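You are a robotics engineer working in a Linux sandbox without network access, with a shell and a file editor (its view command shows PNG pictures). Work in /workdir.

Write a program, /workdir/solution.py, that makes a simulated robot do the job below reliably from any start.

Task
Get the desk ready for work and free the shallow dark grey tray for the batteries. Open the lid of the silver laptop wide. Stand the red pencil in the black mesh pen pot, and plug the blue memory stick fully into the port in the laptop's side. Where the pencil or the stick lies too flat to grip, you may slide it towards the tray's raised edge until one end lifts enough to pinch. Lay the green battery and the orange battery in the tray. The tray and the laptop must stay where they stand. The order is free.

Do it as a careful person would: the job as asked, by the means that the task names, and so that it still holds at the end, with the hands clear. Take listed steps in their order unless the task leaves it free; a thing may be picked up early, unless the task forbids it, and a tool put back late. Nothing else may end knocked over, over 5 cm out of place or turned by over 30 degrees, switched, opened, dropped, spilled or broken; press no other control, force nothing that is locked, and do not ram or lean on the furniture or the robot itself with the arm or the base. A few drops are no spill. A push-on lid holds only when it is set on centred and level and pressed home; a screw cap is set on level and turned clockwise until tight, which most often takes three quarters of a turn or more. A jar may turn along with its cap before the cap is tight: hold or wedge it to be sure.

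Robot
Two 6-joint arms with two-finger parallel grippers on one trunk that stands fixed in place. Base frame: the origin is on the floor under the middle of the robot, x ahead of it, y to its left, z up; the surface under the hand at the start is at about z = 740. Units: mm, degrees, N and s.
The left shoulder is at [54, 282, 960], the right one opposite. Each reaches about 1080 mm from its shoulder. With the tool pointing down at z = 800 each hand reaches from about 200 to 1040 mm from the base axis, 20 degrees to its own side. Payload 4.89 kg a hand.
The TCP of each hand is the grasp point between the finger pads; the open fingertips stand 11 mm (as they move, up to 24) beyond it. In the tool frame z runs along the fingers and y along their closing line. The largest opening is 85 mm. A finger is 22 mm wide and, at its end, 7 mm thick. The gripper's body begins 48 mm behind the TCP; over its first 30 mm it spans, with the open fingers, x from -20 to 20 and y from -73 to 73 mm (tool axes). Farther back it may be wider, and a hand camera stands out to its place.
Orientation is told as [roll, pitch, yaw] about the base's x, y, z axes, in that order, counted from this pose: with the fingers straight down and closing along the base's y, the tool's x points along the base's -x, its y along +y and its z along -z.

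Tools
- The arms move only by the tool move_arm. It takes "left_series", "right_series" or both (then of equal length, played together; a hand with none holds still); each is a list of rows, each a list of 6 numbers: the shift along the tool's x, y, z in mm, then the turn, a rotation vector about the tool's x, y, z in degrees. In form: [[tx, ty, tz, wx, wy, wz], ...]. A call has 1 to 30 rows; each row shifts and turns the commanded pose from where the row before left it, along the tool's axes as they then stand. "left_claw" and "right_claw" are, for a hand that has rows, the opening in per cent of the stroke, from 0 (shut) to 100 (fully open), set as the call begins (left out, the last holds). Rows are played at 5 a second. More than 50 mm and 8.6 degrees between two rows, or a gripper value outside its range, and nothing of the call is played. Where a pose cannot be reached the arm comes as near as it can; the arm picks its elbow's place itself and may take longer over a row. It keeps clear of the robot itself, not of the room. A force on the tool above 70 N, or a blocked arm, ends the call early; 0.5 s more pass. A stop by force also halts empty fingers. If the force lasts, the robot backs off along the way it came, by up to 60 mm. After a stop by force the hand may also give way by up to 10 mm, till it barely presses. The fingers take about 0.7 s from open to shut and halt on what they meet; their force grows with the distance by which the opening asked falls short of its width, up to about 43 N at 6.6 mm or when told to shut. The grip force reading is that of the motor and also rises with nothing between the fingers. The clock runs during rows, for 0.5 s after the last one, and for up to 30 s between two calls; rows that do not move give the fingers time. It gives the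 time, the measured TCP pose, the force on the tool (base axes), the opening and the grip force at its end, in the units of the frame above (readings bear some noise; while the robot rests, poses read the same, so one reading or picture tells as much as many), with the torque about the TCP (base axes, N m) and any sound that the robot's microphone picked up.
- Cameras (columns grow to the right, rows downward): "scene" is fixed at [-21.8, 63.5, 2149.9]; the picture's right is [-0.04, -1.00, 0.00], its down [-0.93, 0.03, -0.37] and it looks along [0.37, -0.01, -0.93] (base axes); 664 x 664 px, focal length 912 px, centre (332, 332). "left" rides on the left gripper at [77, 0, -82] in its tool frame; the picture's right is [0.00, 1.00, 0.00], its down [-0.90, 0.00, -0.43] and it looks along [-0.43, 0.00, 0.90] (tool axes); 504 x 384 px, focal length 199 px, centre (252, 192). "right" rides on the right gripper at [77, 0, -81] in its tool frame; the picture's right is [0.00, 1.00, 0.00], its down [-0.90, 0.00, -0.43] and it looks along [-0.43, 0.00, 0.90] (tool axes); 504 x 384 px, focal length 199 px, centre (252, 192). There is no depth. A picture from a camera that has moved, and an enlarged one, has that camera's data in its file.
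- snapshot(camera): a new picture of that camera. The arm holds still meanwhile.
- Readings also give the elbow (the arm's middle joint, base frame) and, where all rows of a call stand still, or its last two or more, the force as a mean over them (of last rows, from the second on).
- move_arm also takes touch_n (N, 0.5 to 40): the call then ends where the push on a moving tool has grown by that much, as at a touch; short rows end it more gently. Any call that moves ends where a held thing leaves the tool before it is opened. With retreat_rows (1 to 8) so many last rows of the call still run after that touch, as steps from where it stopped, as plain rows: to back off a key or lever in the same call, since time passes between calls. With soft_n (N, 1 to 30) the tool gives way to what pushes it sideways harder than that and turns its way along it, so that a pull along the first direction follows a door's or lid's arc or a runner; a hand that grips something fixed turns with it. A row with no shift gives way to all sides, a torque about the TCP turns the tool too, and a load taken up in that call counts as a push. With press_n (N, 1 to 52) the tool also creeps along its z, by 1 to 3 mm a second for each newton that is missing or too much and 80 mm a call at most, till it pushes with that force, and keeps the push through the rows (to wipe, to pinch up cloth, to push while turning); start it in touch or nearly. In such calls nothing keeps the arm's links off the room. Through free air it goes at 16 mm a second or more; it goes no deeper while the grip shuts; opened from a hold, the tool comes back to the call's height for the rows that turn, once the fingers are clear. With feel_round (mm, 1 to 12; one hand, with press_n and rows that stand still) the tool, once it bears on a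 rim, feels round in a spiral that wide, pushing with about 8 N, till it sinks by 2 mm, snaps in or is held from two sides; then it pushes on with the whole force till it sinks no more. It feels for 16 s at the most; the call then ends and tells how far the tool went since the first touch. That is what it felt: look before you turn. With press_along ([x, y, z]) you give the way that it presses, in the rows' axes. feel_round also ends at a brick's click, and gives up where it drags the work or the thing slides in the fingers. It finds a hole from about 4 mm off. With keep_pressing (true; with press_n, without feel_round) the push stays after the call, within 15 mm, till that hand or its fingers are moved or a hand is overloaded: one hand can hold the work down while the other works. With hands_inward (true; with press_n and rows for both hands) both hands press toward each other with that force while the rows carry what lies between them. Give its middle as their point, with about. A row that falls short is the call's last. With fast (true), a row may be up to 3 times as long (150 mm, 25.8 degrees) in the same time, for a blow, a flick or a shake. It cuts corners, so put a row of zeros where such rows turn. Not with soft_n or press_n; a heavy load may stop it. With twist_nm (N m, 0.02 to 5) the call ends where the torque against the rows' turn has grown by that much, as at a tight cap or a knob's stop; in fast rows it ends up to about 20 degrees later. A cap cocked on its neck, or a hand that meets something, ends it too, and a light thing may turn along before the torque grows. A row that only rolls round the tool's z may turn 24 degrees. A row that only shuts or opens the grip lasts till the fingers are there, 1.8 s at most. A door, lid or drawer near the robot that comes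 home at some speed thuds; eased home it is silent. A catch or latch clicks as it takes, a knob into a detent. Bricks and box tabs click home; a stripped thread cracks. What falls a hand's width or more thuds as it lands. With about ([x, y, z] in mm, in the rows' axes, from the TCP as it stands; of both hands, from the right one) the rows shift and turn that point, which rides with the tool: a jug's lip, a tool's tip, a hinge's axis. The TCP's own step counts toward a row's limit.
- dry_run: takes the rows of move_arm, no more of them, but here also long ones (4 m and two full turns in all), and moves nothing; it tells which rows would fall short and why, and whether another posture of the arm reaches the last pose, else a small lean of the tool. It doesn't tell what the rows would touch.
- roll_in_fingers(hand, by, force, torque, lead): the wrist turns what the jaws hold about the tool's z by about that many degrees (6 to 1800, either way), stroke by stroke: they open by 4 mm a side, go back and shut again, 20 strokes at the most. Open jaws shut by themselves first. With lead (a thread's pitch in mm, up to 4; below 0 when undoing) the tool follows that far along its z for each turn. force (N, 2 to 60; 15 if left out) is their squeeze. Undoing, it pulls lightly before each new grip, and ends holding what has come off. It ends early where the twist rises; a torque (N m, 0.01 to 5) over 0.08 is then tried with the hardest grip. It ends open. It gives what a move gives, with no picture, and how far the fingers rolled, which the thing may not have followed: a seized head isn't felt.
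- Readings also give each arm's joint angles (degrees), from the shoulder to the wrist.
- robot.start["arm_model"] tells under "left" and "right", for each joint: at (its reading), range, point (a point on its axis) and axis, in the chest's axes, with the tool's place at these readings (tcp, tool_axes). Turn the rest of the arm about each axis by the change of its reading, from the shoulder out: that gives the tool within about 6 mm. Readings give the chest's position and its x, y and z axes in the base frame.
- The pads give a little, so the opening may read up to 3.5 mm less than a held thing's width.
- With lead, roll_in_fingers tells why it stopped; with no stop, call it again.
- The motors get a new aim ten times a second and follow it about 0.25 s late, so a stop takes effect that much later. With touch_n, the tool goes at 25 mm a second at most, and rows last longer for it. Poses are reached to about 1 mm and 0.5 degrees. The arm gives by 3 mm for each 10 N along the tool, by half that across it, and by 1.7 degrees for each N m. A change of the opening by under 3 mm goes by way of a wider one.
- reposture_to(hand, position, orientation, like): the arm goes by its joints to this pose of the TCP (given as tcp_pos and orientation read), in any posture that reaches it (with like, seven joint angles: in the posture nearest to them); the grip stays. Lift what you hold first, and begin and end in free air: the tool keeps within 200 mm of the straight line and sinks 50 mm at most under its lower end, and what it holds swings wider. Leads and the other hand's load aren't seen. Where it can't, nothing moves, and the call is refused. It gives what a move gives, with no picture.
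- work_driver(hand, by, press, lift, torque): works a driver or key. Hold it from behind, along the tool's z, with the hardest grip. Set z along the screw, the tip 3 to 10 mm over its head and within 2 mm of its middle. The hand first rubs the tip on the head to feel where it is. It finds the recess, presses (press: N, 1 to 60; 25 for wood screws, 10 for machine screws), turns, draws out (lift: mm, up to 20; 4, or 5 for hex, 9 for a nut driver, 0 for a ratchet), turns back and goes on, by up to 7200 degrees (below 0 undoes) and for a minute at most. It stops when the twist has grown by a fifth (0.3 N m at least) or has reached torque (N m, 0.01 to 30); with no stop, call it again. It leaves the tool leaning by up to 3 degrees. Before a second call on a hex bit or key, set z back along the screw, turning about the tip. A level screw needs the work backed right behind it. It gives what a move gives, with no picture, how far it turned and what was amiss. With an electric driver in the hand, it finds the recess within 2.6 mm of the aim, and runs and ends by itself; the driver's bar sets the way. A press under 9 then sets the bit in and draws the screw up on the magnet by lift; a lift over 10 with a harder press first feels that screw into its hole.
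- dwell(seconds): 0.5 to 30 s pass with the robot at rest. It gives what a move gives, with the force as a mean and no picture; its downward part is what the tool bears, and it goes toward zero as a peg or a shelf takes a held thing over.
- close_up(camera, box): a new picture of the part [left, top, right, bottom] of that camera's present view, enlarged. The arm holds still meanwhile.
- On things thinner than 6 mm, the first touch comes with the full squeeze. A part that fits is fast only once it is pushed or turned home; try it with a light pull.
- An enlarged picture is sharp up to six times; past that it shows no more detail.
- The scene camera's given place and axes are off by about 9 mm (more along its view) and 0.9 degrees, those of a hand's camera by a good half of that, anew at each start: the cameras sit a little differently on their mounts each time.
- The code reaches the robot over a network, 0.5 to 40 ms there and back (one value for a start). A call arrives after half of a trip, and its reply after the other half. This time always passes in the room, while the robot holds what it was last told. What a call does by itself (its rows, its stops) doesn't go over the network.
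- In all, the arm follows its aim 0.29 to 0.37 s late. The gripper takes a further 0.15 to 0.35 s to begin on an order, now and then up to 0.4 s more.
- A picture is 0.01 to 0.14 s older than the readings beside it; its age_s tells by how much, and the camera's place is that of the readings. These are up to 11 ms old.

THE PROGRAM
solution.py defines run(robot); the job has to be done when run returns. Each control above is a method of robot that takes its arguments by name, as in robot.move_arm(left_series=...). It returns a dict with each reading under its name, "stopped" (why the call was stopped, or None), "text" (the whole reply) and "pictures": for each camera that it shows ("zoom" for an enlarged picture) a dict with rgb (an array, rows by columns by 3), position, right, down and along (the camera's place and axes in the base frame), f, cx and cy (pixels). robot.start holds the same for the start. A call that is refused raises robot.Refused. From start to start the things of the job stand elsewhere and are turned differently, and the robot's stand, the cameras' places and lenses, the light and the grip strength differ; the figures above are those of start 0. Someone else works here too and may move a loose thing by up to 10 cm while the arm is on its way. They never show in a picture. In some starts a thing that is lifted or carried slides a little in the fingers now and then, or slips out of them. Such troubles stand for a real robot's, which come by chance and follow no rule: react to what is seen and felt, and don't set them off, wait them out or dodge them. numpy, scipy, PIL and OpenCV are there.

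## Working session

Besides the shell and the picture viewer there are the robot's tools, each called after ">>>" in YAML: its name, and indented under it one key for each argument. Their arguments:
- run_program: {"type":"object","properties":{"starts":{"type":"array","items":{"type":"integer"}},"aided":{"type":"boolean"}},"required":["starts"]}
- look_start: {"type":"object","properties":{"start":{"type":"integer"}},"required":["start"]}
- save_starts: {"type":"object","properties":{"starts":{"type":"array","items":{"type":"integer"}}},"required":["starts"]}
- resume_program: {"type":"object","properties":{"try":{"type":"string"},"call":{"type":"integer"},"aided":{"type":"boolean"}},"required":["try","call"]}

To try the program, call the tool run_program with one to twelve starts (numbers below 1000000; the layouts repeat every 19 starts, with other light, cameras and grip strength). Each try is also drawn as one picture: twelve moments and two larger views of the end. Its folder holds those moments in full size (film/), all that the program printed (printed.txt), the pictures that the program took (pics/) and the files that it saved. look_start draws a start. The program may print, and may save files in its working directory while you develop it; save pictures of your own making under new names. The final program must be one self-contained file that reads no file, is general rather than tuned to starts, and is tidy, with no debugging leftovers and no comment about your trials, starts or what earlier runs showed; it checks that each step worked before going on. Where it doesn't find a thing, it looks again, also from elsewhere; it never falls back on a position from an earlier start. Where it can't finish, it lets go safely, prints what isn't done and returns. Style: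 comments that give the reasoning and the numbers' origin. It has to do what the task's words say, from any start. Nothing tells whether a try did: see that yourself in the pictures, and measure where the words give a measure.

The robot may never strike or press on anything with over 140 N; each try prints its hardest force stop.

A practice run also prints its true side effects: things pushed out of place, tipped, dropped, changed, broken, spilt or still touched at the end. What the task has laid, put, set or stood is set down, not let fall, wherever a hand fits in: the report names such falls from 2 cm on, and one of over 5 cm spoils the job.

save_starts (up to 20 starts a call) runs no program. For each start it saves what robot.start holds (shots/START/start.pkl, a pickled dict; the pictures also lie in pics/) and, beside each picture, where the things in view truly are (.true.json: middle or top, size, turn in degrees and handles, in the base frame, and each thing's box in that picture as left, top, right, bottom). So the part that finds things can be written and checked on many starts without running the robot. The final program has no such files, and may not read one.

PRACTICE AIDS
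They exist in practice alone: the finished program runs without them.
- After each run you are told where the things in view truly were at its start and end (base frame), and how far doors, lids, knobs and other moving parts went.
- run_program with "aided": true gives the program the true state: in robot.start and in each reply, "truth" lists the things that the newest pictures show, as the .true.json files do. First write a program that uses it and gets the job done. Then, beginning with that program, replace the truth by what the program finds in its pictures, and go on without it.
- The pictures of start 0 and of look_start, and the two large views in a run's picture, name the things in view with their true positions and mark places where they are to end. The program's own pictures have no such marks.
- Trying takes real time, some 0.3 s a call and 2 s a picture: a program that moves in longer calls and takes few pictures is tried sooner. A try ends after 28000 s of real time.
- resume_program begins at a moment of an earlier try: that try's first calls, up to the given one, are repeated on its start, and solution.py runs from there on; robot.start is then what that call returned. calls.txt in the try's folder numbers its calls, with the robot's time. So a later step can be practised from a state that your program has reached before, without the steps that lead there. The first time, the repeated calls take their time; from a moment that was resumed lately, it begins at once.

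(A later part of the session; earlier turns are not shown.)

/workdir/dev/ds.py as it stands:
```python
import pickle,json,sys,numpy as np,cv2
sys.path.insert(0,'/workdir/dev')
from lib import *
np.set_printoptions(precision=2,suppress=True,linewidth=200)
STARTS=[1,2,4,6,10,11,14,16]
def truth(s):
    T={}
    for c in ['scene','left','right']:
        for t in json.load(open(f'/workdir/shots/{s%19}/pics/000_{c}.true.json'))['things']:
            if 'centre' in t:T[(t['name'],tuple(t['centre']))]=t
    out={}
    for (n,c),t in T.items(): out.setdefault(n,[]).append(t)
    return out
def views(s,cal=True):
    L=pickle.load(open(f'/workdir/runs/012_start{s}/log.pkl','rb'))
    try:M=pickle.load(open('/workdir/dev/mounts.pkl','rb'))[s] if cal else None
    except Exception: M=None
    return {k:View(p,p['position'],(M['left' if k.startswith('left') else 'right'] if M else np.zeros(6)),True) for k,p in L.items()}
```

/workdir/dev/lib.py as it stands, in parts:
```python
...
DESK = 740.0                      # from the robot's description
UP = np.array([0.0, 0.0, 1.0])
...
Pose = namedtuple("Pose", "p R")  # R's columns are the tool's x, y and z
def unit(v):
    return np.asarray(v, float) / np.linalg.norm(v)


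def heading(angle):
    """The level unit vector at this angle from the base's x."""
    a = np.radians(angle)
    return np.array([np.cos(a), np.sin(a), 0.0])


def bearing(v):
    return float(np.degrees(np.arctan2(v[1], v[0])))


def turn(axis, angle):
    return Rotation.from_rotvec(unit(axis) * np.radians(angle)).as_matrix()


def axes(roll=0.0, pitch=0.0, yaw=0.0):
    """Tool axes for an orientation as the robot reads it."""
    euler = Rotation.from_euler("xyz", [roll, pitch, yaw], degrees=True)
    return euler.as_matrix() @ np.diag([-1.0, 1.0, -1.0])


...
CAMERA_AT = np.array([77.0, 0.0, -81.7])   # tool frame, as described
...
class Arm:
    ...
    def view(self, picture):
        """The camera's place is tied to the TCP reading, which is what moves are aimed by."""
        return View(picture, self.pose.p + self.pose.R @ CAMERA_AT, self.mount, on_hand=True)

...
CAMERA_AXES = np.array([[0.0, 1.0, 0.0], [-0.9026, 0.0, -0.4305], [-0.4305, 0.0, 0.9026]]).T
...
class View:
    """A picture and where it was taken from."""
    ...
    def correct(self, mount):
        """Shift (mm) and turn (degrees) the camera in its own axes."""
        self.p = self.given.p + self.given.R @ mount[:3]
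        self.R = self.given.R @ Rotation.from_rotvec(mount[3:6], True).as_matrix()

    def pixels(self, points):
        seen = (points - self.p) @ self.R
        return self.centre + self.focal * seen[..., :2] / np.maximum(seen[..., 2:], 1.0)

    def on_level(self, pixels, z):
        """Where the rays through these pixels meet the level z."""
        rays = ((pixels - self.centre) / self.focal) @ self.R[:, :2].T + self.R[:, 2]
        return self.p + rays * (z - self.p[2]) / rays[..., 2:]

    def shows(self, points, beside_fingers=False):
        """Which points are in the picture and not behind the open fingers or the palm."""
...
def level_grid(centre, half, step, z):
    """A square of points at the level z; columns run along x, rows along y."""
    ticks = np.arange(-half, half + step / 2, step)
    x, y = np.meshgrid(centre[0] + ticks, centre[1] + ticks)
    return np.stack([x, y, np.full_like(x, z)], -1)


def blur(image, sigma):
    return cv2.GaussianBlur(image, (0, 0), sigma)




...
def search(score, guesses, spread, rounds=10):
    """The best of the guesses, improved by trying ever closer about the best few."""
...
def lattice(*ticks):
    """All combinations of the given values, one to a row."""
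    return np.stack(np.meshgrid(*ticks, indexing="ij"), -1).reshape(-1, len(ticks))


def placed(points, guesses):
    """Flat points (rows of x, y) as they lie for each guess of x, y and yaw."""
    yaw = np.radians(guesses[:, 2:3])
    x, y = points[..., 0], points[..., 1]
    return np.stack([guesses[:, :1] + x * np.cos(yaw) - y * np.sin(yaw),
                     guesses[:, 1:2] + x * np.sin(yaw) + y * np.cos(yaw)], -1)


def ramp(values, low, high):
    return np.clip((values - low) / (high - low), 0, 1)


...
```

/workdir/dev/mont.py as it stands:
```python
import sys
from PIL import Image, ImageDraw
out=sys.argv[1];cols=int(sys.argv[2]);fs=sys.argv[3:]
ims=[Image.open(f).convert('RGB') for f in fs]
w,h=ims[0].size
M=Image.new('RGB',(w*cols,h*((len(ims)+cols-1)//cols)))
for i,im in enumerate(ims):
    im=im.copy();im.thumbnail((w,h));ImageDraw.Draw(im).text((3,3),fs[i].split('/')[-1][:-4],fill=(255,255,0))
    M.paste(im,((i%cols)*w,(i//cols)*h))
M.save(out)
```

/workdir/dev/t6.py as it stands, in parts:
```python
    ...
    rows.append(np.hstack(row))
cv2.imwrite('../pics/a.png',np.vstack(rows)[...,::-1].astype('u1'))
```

```bash
cd /workdir/dev && cat > p4_outlines.py <<'E'


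# The large things are known by their outlines. Sizes are along the thing's own
# x (for all of them roughly away from the robot), y and z.
TRAY, TRAY_WALL, TRAY_FLOOR = np.array([75.0, 135.0, 9.0]), 4.5, 4.0
POT_RADIUS, POT_HEIGHT, POT_FLOOR = 40.0, 98.0, 5.0
LAPTOP = np.array([248.0, 356.0, 11.5])
HINGE, LID_LENGTH, LID_THICKNESS = np.array([121.3, 0.0, 13.0]), 244.0, 5.0
FOOT_WIDTH = 265.0


def edge_points(corners, count=12):
    """Points along a chain of corners that runs anticlockwise, and the outward normals."""
    corners = np.array(corners, float)
    share = np.linspace(0.08, 0.92, count)[:, None]
    points = np.vstack([a + share * (b - a) for a, b in zip(corners, corners[1:])])
    along = np.repeat([unit(b - a) for a, b in zip(corners, corners[1:])], count, axis=0)
    return points, along[:, ::-1] * [1, -1]


def rectangle(size):
    return np.array([[1, 1], [-1, 1], [-1, -1], [1, -1], [1, 1]]) * np.array(size[:2]) / 2


def lifted(flat, z):
    return np.concatenate([flat, np.broadcast_to(z, flat.shape[:-1])[..., None]], -1)


class Edges:
    """A view prepared for testing outlines against it."""

    def __init__(self, view):
        self.view = view
        logs = np.log(blur(view.rgb, 0.8) + 8)
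        warmth = (logs[..., 0] + logs[..., 1]) / 2 - logs[..., 2]   # wood 0.7, grey things 0.1
        self.layers = np.dstack([ramp(warmth, 0.55, 0.15), logs[..., 1]])

    def at(self, points):
        """Greyness and brightness at the points; not a number where they are out of view."""
        column, row = np.moveaxis(np.rint(self.view.pixels(points)).astype(int), -1, 0)
        shown = self.view.shows(points)
        values = self.layers[row * shown, column * shown]
        return np.where(shown[..., None], values, np.nan)

    def step(self, locate, outline, gap, on_wood=True):
        """How much of an outline has grey within and wood, or just something else, without."""
        points, normals = outline
        total = 0.0
        for distance in (gap / 3, 2 * gap / 3, gap):
            inner, outer = (self.at(locate(points + side * distance * normals)) for side in (-1, 1))
            change = inner[..., 0] - outer[..., 0]
            if not on_wood:
                change = np.maximum(change, ramp(np.abs(inner - outer)[..., 1], 0.05, 0.4))
                change *= inner[..., 0]
            total += np.nan_to_num(change, nan=0.1).mean(-1) / 3
        return total


def fit_flat(edges, outline, z, guesses, gap):
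    """The place and yaw of a level outline; first with a wide tolerance, then closely."""
    for tolerance in (gap, 3.0):
        def score(tries):
            return edges.step(lambda flat: lifted(placed(flat, tries), z), outline, tolerance)
        found, quality = search(score, guesses, tolerance * np.array([0.5, 0.5, 0.3]))
        guesses = found[None]
    return Pose(np.array([*found[:2], DESK]), turn(UP, found[2])), quality


def around(centre, reach, step):
    return [np.arange(v - reach, v + reach + 1, step) for v in centre[:2]]


def fit_tray(view, centre, reach):
    guesses = lattice(*around(centre, reach, 12), np.arange(-90, 90, 15))
    edges = Edges(view)
    guesses = guesses[edges.at(lifted(guesses[:, :2], DESK))[:, 0] >= 0]
    return fit_flat(edges, edge_points(rectangle(TRAY), 6), DESK + TRAY[2] / 2, guesses, 12.0)


def fit_foot(view, centre, reach):
    """The middle of the front edge of the monitor's foot; the screen hides the rest."""
    front = np.array([[40, 0.5], [0, 0.5], [0, -0.5], [40, -0.5]]) * [1, FOOT_WIDTH]
    guesses = lattice(*around(centre, reach, 15), np.arange(-15, 16, 5))
    return fit_flat(Edges(view), edge_points(front, 8), DESK + 3, guesses, 15.0)


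def fit_pot(view, centre, reach):
    """The pot shows as its dark floor and, well above that, its thin dark rim."""
    edges = Edges(view)
    ring = np.array([heading(angle)[:2] for angle in range(0, 360, 15)])

    def score(tries):
        floor = edges.step(lambda flat: lifted(flat + tries[:, None], DESK + POT_FLOOR),
                           (POT_RADIUS * ring, ring), 8.0, on_wood=False)
        light = [edges.at(lifted(radius * ring + tries[:, None], DESK + POT_HEIGHT - 2))[..., 1]
                 for radius in POT_RADIUS + np.array([-7, -2.5, -0.5, 4])]
        line = np.minimum(light[0], light[3]) - np.minimum(light[1], light[2])
        return (floor + np.nan_to_num(ramp(line, 0.0, 0.4), nan=0.1).mean(-1)) / 2

    found, quality = search(score, lattice(*around(centre, reach, 4)), np.array([2.0, 2.0]))
    return Pose(np.array([*found, DESK]), np.eye(3)), quality


def on_lid(flat, tries, lift):
    """Points of the lid, given as they lie when it is shut, for tries of x, y, yaw and angle."""
    angle, out = np.radians(tries[:, 3:4]), HINGE[0] - flat[:, 0]
    x = HINGE[0] - out * np.cos(angle) + lift * np.sin(angle)
    z = DESK + HINGE[2] + out * np.sin(angle) + lift * np.cos(angle)
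    return lifted(placed(np.stack(np.broadcast_arrays(x, flat[:, 1]), -1), tries), z)


def fit_laptop(view, guesses, lid_faces_up):
    """The laptop's pose and its lid's angle, by the outlines of lid and base.

    A low lid shows its back and covers most of the base; an open one shows the
    screen and leaves three sides of the base free.
    """
    edges = Edges(view)
    outline = edge_points(rectangle(LAPTOP)[:4])
    for gap in (24.0, 9.0, 3.0):
        def score(tries):
            lid = edges.step(lambda flat: on_lid(flat, tries, LID_THICKNESS * lid_faces_up),
                             edge_points(rectangle(LAPTOP)) if lid_faces_up else outline,
                             gap, on_wood=False)
            base = edges.step(lambda flat: lifted(placed(flat, tries), DESK + LAPTOP[2] / 2),
                              outline, gap)
            return 0.8 * lid + 0.2 * base if lid_faces_up else 0.4 * lid + 0.6 * base
        found, quality = search(score, guesses, gap * np.array([0.5, 0.5, 0.2, 0.2]))
        guesses = found[None]
    return Pose(np.array([*found[:2], DESK]), turn(UP, found[2])), found[3], quality
E
cat p[0-9]_*.py > lib.py
cat > t7.py <<'E'
from ds import *
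import time
for s in STARTS:
    V=views(s);T=truth(s)
    off=np.array(T['laptop'][0]['centre'])-[478,254,746]
    for k in ('rightpan','leftpan','right0'):
        v=V[k];out=[];t0=time.time()
        p,q=fit_tray(v,[450,-130],200);out.append(f'tray {q:.2f} {(p.p-off)[:2]-[440,-100]} {bearing(p.R[:,0]):.1f}');t1=time.time()
        p,q=fit_pot(v,[470,-170],300);out.append(f'pot {q:.2f} {(p.p-T["pen pot"][0]["centre"])[:2]}');t2=time.time()
        p,q=fit_foot(v,[680,-120],150);out.append(f'foot {q:.2f} {(p.p-off)[:2]} {bearing(p.R[:,0]):.1f}');t3=time.time()
        if k=='leftpan':
            p,a,q=fit_laptop(v,lattice(*around([480,250],120,24),np.arange(-30,31,7.5),[10,25,40]),True);out.append(f'lap {q:.2f} {(p.p-off)[:2]} {bearing(p.R[:,0]):.1f} {a:.1f}')
        print(s,k,*out,np.diff([t0,t1,t2,t3,time.time()]).round(1))
E
python t7.py
```

```text
1 rightpan tray 0.85 [0.39 0.79] 0.1 pot 0.77 [ 1.69 -0.18] foot 0.39 [ 666.7  -129.46] 0.5 [0.9 1.5 0.3 0. ]
1 leftpan tray 0.77 [-0.88 -1.88] -0.6 pot 0.54 [-2.33 -6.18] foot 0.40 [ 665.68 -135.03] 0.3 lap 0.28 [476.94 254.36] 3.2 17.7 [0.6 1.4 0.3 1.5]
1 right0 tray 0.70 [0.23 1.  ] 0.1 pot 0.67 [1.09 0.27] foot 0.33 [ 666.67 -129.9 ] 0.8 [0.6 1.4 0.3 0. ]
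2 rightpan tray 0.86 [1.04 0.29] -0.2 pot 0.67 [-0.9   1.61] foot 0.42 [ 666.8  -130.58] 0.7 [0.6 1.4 0.3 0. ]
2 leftpan tray 0.54 [0.06 0.59] -0.4 pot 0.44 [-123.77  288.2 ] foot 0.36 [ 663.45 -122.38] 0.3 lap 0.46 [477.52 254.17] 3.8 24.9 [0.6 1.3 0.3 1.5]
2 right0 tray 0.72 [1.6  1.84] -0.3 pot 0.58 [ 2.61 -0.58] foot 0.23 [ 666.17 -125.58] 1.0 [0.6 1.4 0.3 0. ]
4 rightpan tray 0.81 [-1.43  0.33] 0.6 pot 0.67 [0.89 1.11] foot 0.44 [ 666.23 -127.03] 1.3 [0.6 1.3 0.3 0. ]
4 leftpan tray 0.65 [-2.44 -0.47] -1.1 pot 0.77 [-4.38  4.57] foot 0.40 [ 660.97 -134.77] 0.5 lap 0.41 [476.83 250.82] 3.5 19.1 [0.6 1.3 0.3 1.6]
4 right0 tray 0.68 [-1.99 -0.09] 0.5 pot 0.70 [1.65 1.01] foot 0.36 [ 665.36 -127.7 ] 0.8 [0.6 1.3 0.3 0. ]
6 rightpan tray 0.75 [0.76 0.93] -0.6 pot 0.76 [-1.32  1.01] foot 0.43 [ 665.54 -131.72] 0.7 [0.6 1.5 0.3 0. ]
6 leftpan tray 0.43 [0.5  0.38] 2.5 pot 0.66 [-1.98  2.22] foot 0.41 [ 664.45 -134.07] 0.1 lap 0.69 [477.77 255.04] 3.7 24.5 [0.6 1.5 0.3 1.6]
6 right0 tray 0.72 [1.49 2.52] -0.7 pot 0.72 [-1.12  0.07] foot 0.36 [ 665.92 -135.67] 1.0 [0.6 1.4 0.3 0. ]
10 rightpan tray 0.79 [-0.16  1.97] 0.2 pot 0.73 [2.02 1.05] foot 0.31 [ 667.87 -115.39] 1.0 [0.6 1.3 0.3 0. ]
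10 leftpan tray 0.79 [ 0.01 -0.76] 0.3 pot 0.77 [0.3  0.83] foot 0.38 [ 666.48 -120.74] 0.1 lap 0.31 [477.02 254.09] 3.8 24.0 [0.6 1.3 0.3 1.5]
10 right0 tray 0.60 [0.41 2.42] 0.1 pot 0.54 [1.45 1.61] foot 0.28 [ 667.26 -131.13] 1.2 [0.6 1.4 0.3 0. ]
11 rightpan tray 0.69 [0.4  0.03] -0.0 pot 0.70 [0.05 0.38] foot 0.42 [ 664.71 -133.66] 0.0 [0.7 1.5 0.3 0. ]
11 leftpan tray 0.65 [-2.7   0.55] -0.8 pot 0.91 [-5.09  0.91] foot 0.40 [ 661.62 -125.51] 0.1 lap 0.49 [476.42 254.32] 3.3 24.1 [0.6 1.5 0.3 1.5]
11 right0 tray 0.60 [1.08 1.35] -0.2 pot 0.66 [-0.88 -2.2 ] foot 0.22 [ 663.3 -131.4] 0.4 [0.6 1.4 0.3 0. ]
14 rightpan tray 0.69 [2.05 2.11] 0.4 pot 0.68 [-0.39 -1.41] foot 0.28 [442.38 -34.33] -1.0 [0.6 1.3 0.3 0. ]
14 leftpan tray 0.65 [-4.47  0.19] -0.4 pot 0.45 [ 91.35 240.48] foot 0.21 [ 447.35 -166.09] 7.7 lap 0.35 [473.43 256.98] 2.9 26.7 [0.6 1.3 0.3 1.5]
14 right0 tray 0.65 [2.4  3.43] 0.4 pot 0.67 [-0.76 -1.27] foot 0.32 [ 671.54 -132.42] 0.3 [0.6 1.3 0.3 0. ]
16 rightpan tray 0.82 [1.12 0.66] 0.3 pot 0.72 [ 2.19 -0.29] foot 0.40 [ 667.83 -128.97] 1.3 [0.6 1.4 0.3 0. ]
16 leftpan tray 0.42 [ 1.95 -0.09] 0.1 pot 0.65 [2.41 3.79] foot 0.39 [ 666.27 -119.06] 0.3 lap 0.68 [477.86 254.28] 4.1 24.6 [0.6 1.4 0.3 1.5]
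16 right0 tray 0.67 [1.24 1.31] 0.6 pot 0.68 [1.35 1.06] foot 0.24 [ 667.73 -125.67] 1.5 [0.6 1.5 0.3 0. ]
```

```bash
cd /workdir/dev && cat > t8.py <<'E'
from ds import *
rows=[]
for s in (1,4,14,10):
    V=views(s);T=truth(s);v=V['leftpan']
    off=np.array(T['laptop'][0]['centre'])-[478,254,746]
    im=v.rgb.copy();logs=np.log(blur(v.rgb,.8)+8);w=(logs[..., 0] + logs[..., 1]) / 2 - logs[..., 2]
    tr=np.array([[478+off[0],254+off[1],4,24.4]])
    P=np.vstack([on_lid(edge_points(rectangle(LAPTOP),30)[0],tr,5)[0],lifted(placed(edge_points(rectangle(LAPTOP),30)[0],tr),751)[0]])
    for u in v.pixels(P):cv2.circle(im,tuple(np.rint(u).astype(int)),1,(0,255,255),-1)
    rows.append(np.hstack([im[:,100:860],np.dstack([(w*300).clip(0,255)]*3)[:,100:860]]))
cv2.imwrite('../pics/a.png',np.vstack(rows)[...,::-1].astype('u1'))
E
python t8.py
```

```text
(no output)
```

View /workdir/pics/a.png

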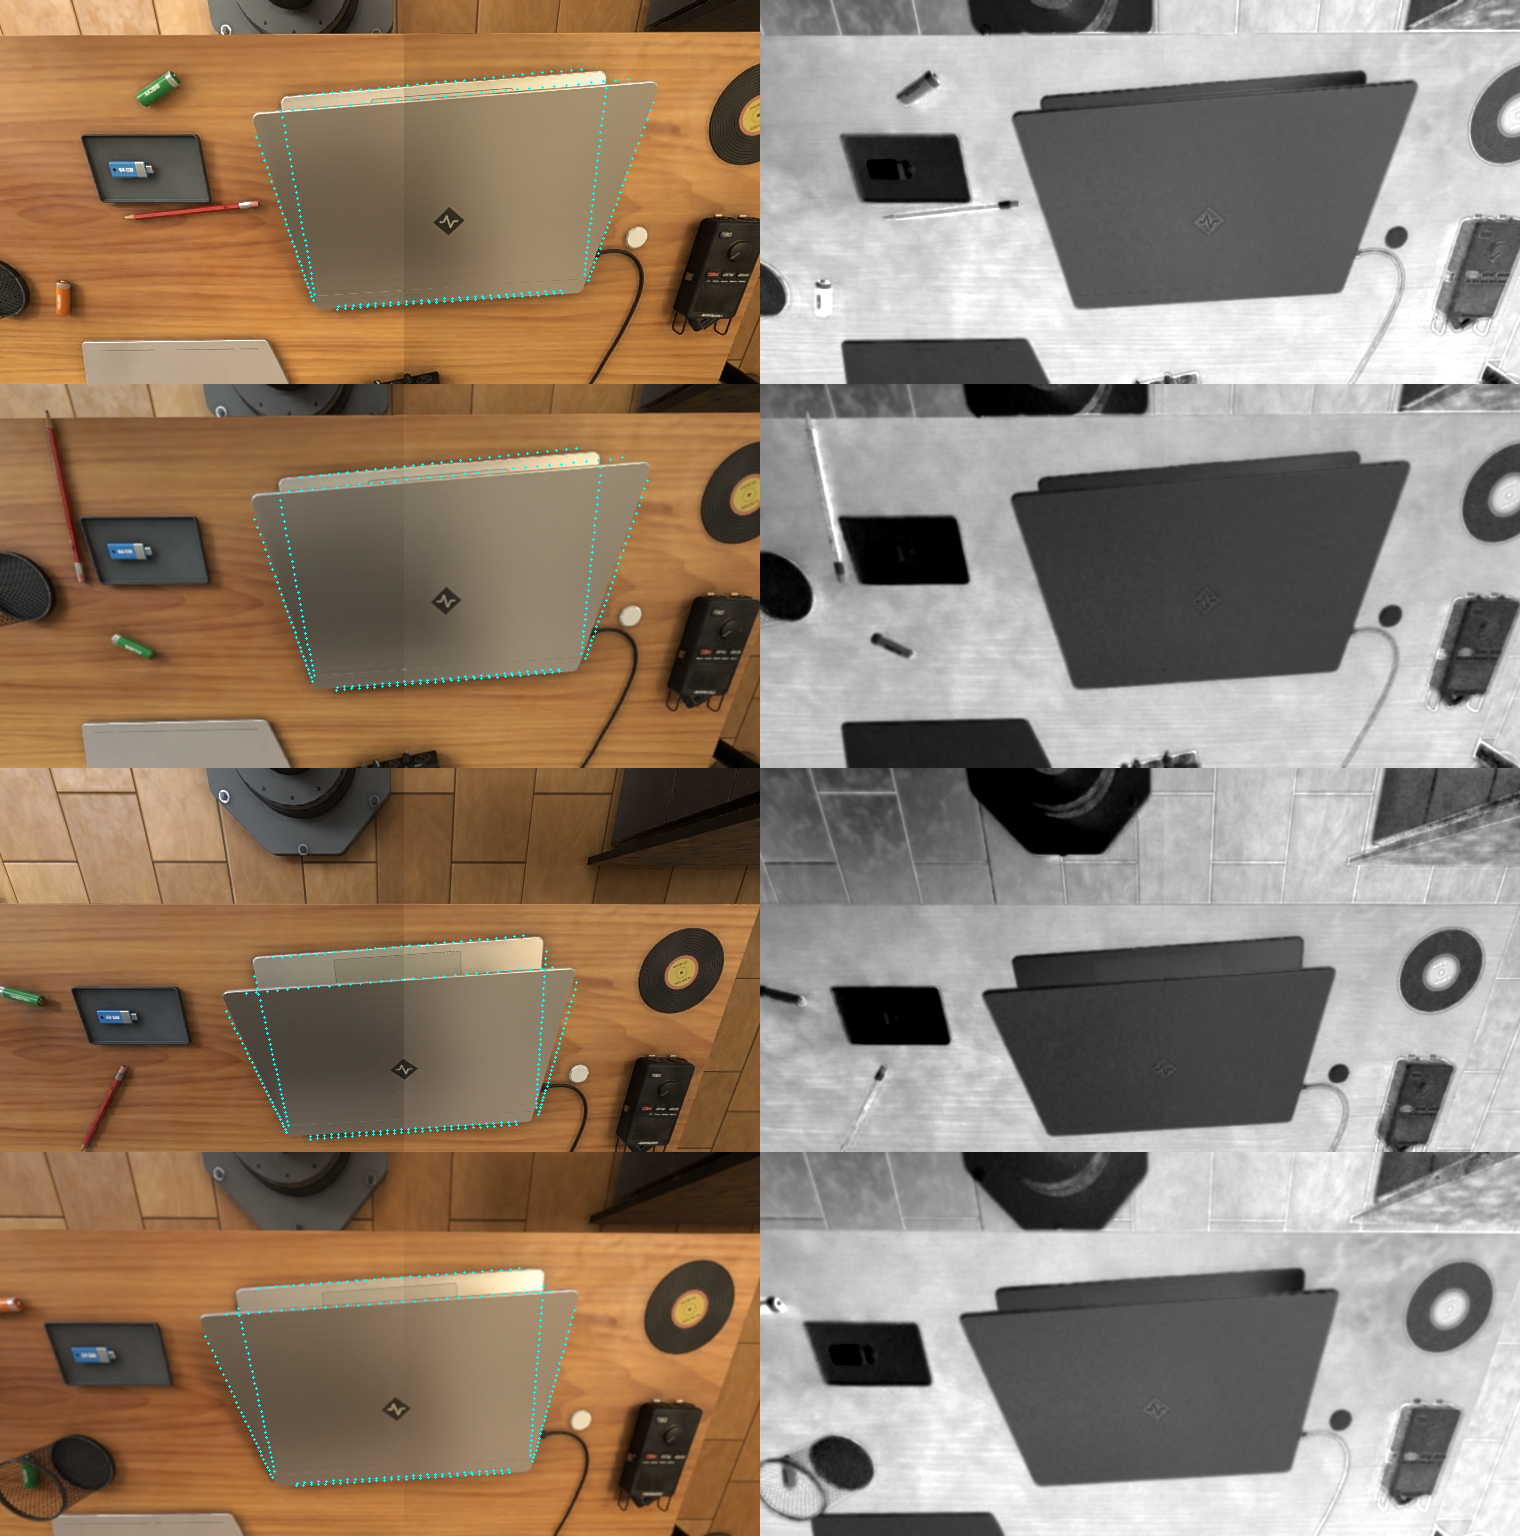

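```bash
cd /workdir/dev && cat > t9.py <<'E'
from ds import *
# information analysis of candidate view sets
def mk(p,R):
    C=R@CAMERA_AXES
    return View(dict(rgb=np.zeros((384,504,3)),f=199.1,cx=252,cy=192,right=C[:,0],down=C[:,1],along=C[:,2]),p+R@CAMERA_AT,np.zeros(6),True)
def flows(v,G):
    out=[]
    for n in .01*np.eye(7):
        v.correct(n);px=v.pixels(G+UP*n[6]);v.correct(n*0);out.append((v.on_level(px,G[0,2])-G)[:,:2]/.01)
    return np.stack(out,-1)
def info(poses,T):
    G=level_grid(T,150,15,740.).reshape(-1,3);V=[mk(*p) for p in poses]
    J=np.array([flows(v,G) for v in V]);W=np.array([v.shows(G)*(250/np.linalg.norm(G-v.p,axis=1))**2 for v in V])+1e-9
    J=J-(J*W[...,None,None]).sum(0)/W.sum(0)[:,None,None]
    g=np.array([1,.15])
    A=(J*g[:,None]*np.sqrt(W)[...,None,None]).reshape(-1,7)
    H=A.T@A/8+np.diag(1/np.array([4,4,4,.5,.5,.5,1.])**2);C=np.linalg.inv(H)
    res=[np.sqrt(np.diag(C))]
    for p,P in (([450,0,890],[450,0,740]),([450,0,1170],[550,200,740])):
        F=flows(mk(np.array(p,float),axes()),np.array([P],float))[0][:,:6];res.append(np.sqrt(np.diag(F@C[:6,:6]@F.T)))
    return res
T=np.array([450.,-170,740])
def old(d,r,p,y):
    Q=axes(r,p,y);return (T-d*(Q@np.array([-.15,0,.99]))-Q@CAMERA_AT,Q)
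print('old',*info([old(*a) for a in [(430,0,0,0),(240,0,0,70),(300,20,0,20),(240,0,0,-70),(300,-15,-15,-10)]],T))
def new(dx,dy,z,r,p,y):return (np.array([T[0]+dx,T[1]+dy,z]),axes(r,p,y))
sets={
'a':[(0,0,1160,0,0,0),(0,0,900,0,0,0),(0,0,900,0,0,90),(0,0,900,0,0,-90),(0,0,900,0,0,150)],
'b':[(0,0,1160,0,0,0),(-60,0,900,0,0,0),(-90,0,920,0,0,90),(70,0,920,0,0,90),(-90,0,920,0,0,-90),(70,0,920,0,0,-90)],
'c':[(0,0,1160,0,0,0),(-60,0,900,0,0,0),(-90,0,920,0,0,90),(70,0,920,0,0,90),(-90,0,920,0,0,-90),(70,0,920,0,0,-90),(50,0,900,0,0,160)],
'd':[(0,0,1160,0,0,0),(-60,0,900,0,0,0),(-90,0,920,0,0,90),(70,0,920,0,0,90),(0,0,1150,0,0,90),(-90,0,920,0,0,-90),(70,0,920,0,0,-90),(0,0,1150,0,0,-90)],
'e':[(0,0,1160,0,0,0),(-60,0,900,0,0,0),(-90,0,920,0,0,90),(70,0,920,0,0,-90),(0,0,1150,0,0,90),(50,0,900,0,0,150)],
'f':[(0,0,1160,0,0,0),(-60,0,900,0,0,0),(-90,0,900,0,0,90),(70,0,900,0,0,90),(0,0,1150,0,0,90),(0,0,900,0,0,-90)],
}
for k,S in sets.items():print(k,*info([new(*a) for a in S],T))
E
python t9.py
```

```text
old [0.88 0.87 1.98 0.07 0.23 0.34 0.6 ] [0.53 0.3 ] [1.46 1.31]
a [0.84 0.5  1.53 0.06 0.22 0.42 0.94] [0.33 0.14] [1.73 0.84]
b [0.55 0.43 0.95 0.06 0.14 0.26 0.9 ] [0.32 0.13] [1.09 0.56]
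c [0.53 0.4  0.91 0.05 0.13 0.25 0.89] [0.3  0.13] [1.06 0.54]
d [0.46 0.42 0.93 0.06 0.13 0.26 0.9 ] [0.31 0.12] [1.07 0.48]
e [0.7  0.44 1.14 0.06 0.16 0.3  0.93] [0.31 0.23] [1.23 0.54]
f [0.51 0.45 0.98 0.06 0.14 0.29 0.91] [0.33 0.11] [1.2  0.55]
```

```bash
cd /workdir && ls runs/009_start0/pics runs/010_start0/pics | grep png | tr '\n' ' '; python dev/mont.py pics/a.png 3 $(ls runs/009_start0/pics/*zoom.png runs/010_start0/pics/*zoom.png | tail -6); cat runs/007_start0/solution.py | tail -32
```

```text
031_scene.png 036_zoom.png 037_zoom.png 042_zoom.png 044_zoom.png 047_zoom.png 051_zoom.png 052_zoom.png 054_zoom.png 066_zoom.png 067_zoom.png 072_zoom.png 075_zoom.png 079_zoom.png 082_zoom.png 086_zoom.png 089_zoom.png 093_zoom.png 096_zoom.png             if bad: raise SystemExit(bad[0])
            if rep['stopped']:break
        if rep['stopped']: s.cp,s.cR=s.p.copy(),s.R.copy()
        else: s.cp,s.cR=p,R
        if not s.quiet: print(s.h[0],np.round(p,1).tolist(),'d',np.round(s.p-p,1).tolist(),'F',rep[s.h+'_wrist_force'],'w',rep[s.h+'_grip_width'],(rep['stopped'] or '')[:30],rep['time'])
        return rep
def aim(z,x):
    z=np.array(z,float);z/=np.linalg.norm(z);x=np.array(x,float);x-=z*(x@z);x/=np.linalg.norm(x)
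    return np.array([x,np.cross(z,x),z]).T
Z=np.array([0,0,1.])
def run(robot):
    A=Arm(robot,'right');L=Arm(robot,'left')
    T={t['name']:t for t in robot.start['truth']}
    piv=np.array(T['laptop lid']['pivot']);f=np.array([np.cos(.07),np.sin(.07),0]);a=np.cross(Z,f)
    def at(r,th,lift=0):
        t=np.radians(th);return piv+r*(-np.cos(t)*f+np.sin(t)*Z)-30*a
    L.go(([420,450,1250],None))
    e=np.radians(35);y=np.radians(35);R=aim(np.cos(e)*(np.cos(y)*f+np.sin(y)*a)-np.sin(e)*Z,-Z)
    tip=lambda P:P-24.5*R[:,2]
    A.go(([350,50,1100],None),(tip(at(280,20))+[0,0,120],R),(tip(at(280,18)),R),claw=0)
    print(A.rep['right_joint angles'])
    robot.snapshot(camera='right');robot.snapshot(camera='scene')
    A.go((tip(at(225,17)),R),touch_n=5)
    for a0,b in ((17,30),(30,50),(50,80),(80,100),(100,108),(108,112),(112,116),(116,120)):
        A.go(*[(tip(at(225,t)),R) for t in np.linspace(a0,b,5)[1:]],touch_n=12)
        r=robot.snapshot(camera='scene')
        print(b,[t['now'] for t in r['truth'] if t['name']=='laptop lid'],[t['centre'] for t in r['truth'] if t['name']=='laptop'])
        if A.rep['stopped']:break
    robot.snapshot(camera='right')
    A.go((A.p-60*f,None))
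    r=robot.snapshot(camera='scene')
    print([t['now'] for t in r['truth'] if t['name']=='laptop lid'])
```

View /workdir/pics/a.png

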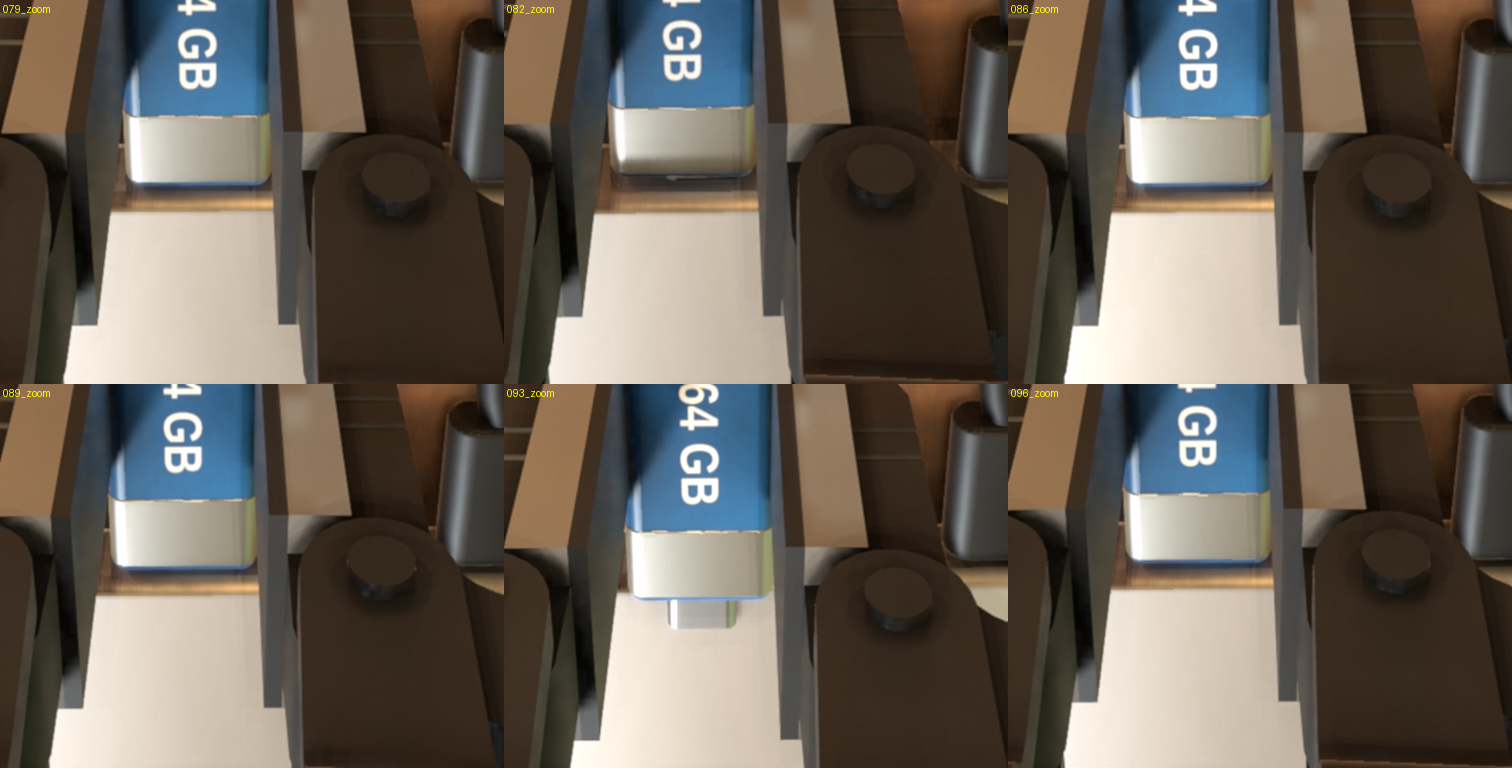

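```bash
cd /workdir && python dev/mont.py pics/a.png 3 $(ls runs/009_start0/pics/0{37,44,47,51,52,54}_zoom.png runs/010_start0/pics/066_zoom.png runs/010_start0/pics/067_zoom.png runs/010_start0/pics/072_zoom.png 2>/dev/null); cat runs/009_start0/solution.py | tail -32 | cut -c1-220
```

```text
Z=np.array([0,0,1.])
def zoom(robot,A,pt,k):
    M=np.array([[0,1,0],[-.9026,0,-.4305],[-.4305,0,.9026]])
    d=M@(A.R.T@(np.array(pt)-A.p)-[77,0,-82]);u=252+199*d[0]/d[2];v=192+199*d[1]/d[2]
    for kk in k:
        a=float(np.clip(u,252/kk,504-252/kk));b=float(np.clip(v,192/kk,384-192/kk));robot.close_up(camera=A.h,box=[a-252/kk,b-192/kk,a+252/kk,b+192/kk])
def run(robot):
    rep=robot.dwell(seconds=.5);robot.start.update(rep)
    A=Arm(robot,'right');L=Arm(robot,'left')
    A.go(([450,50,1100],None),([420,-450,1150],ori()))
    R=ori(0,0,90)
    L.go(([420,300,1100],ori(0,0,30)),([440,-127,900],R),([440,-127,790],R),([440,-127,790],R),claw=33)
    zoom(robot,L,[440,-121,750],[1,4])
    L.go(([440,-127,773],R),([440,-127,773],R))
    L.go(([440,-127,763],R),step=1,touch_n=3)
    z=L.p[2];print(L.rep['text'].split('\n')[-5:])
    L.go(([440,-127,z+1.5],R),([440,-127,z+1.5],R))
    zoom(robot,L,[440,-121,750],[4])
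    L.go((L.cp,R),claw=0);print(L.rep['left_finger_force'])
    zoom(robot,L,[440,-121,750],[4])
    L.go(([440,-127,820],R),([440,-127,820],R))
    zoom(robot,L,[440,-121,800],[4])
    f=np.array([np.cos(.07),np.sin(.07),0]);n=np.cross(Z,f);port=np.array([478,253.5,746.3])+178*n+40.4*f
    R=ori(0,0,-86)
    L.go(([430,100,830],ori(0,0,30)),([440,430,830],ori(0,0,-60)),(port+n*50+Z*80,R))
    dz=z+1.5-747.4
    P=port+dz*Z+27*n
    L.go((P+20*n,R),(P+20*n,R));zoom(robot,L,port,[1,6])
    L.go((P+4*n,R),(P+4*n,R));zoom(robot,L,port,[6])
    for d in ([.3,0,0],[.3,0,0],[0,0,.3],[0,0,.3],[-.3,0,0],[0,0,-.3],[0,0,.05],[0,0,.05],[-.3,0,-.4]):
        L.go((L.cp+d,R),(L.cp+d,R))
    zoom(robot,L,port,[6])
```

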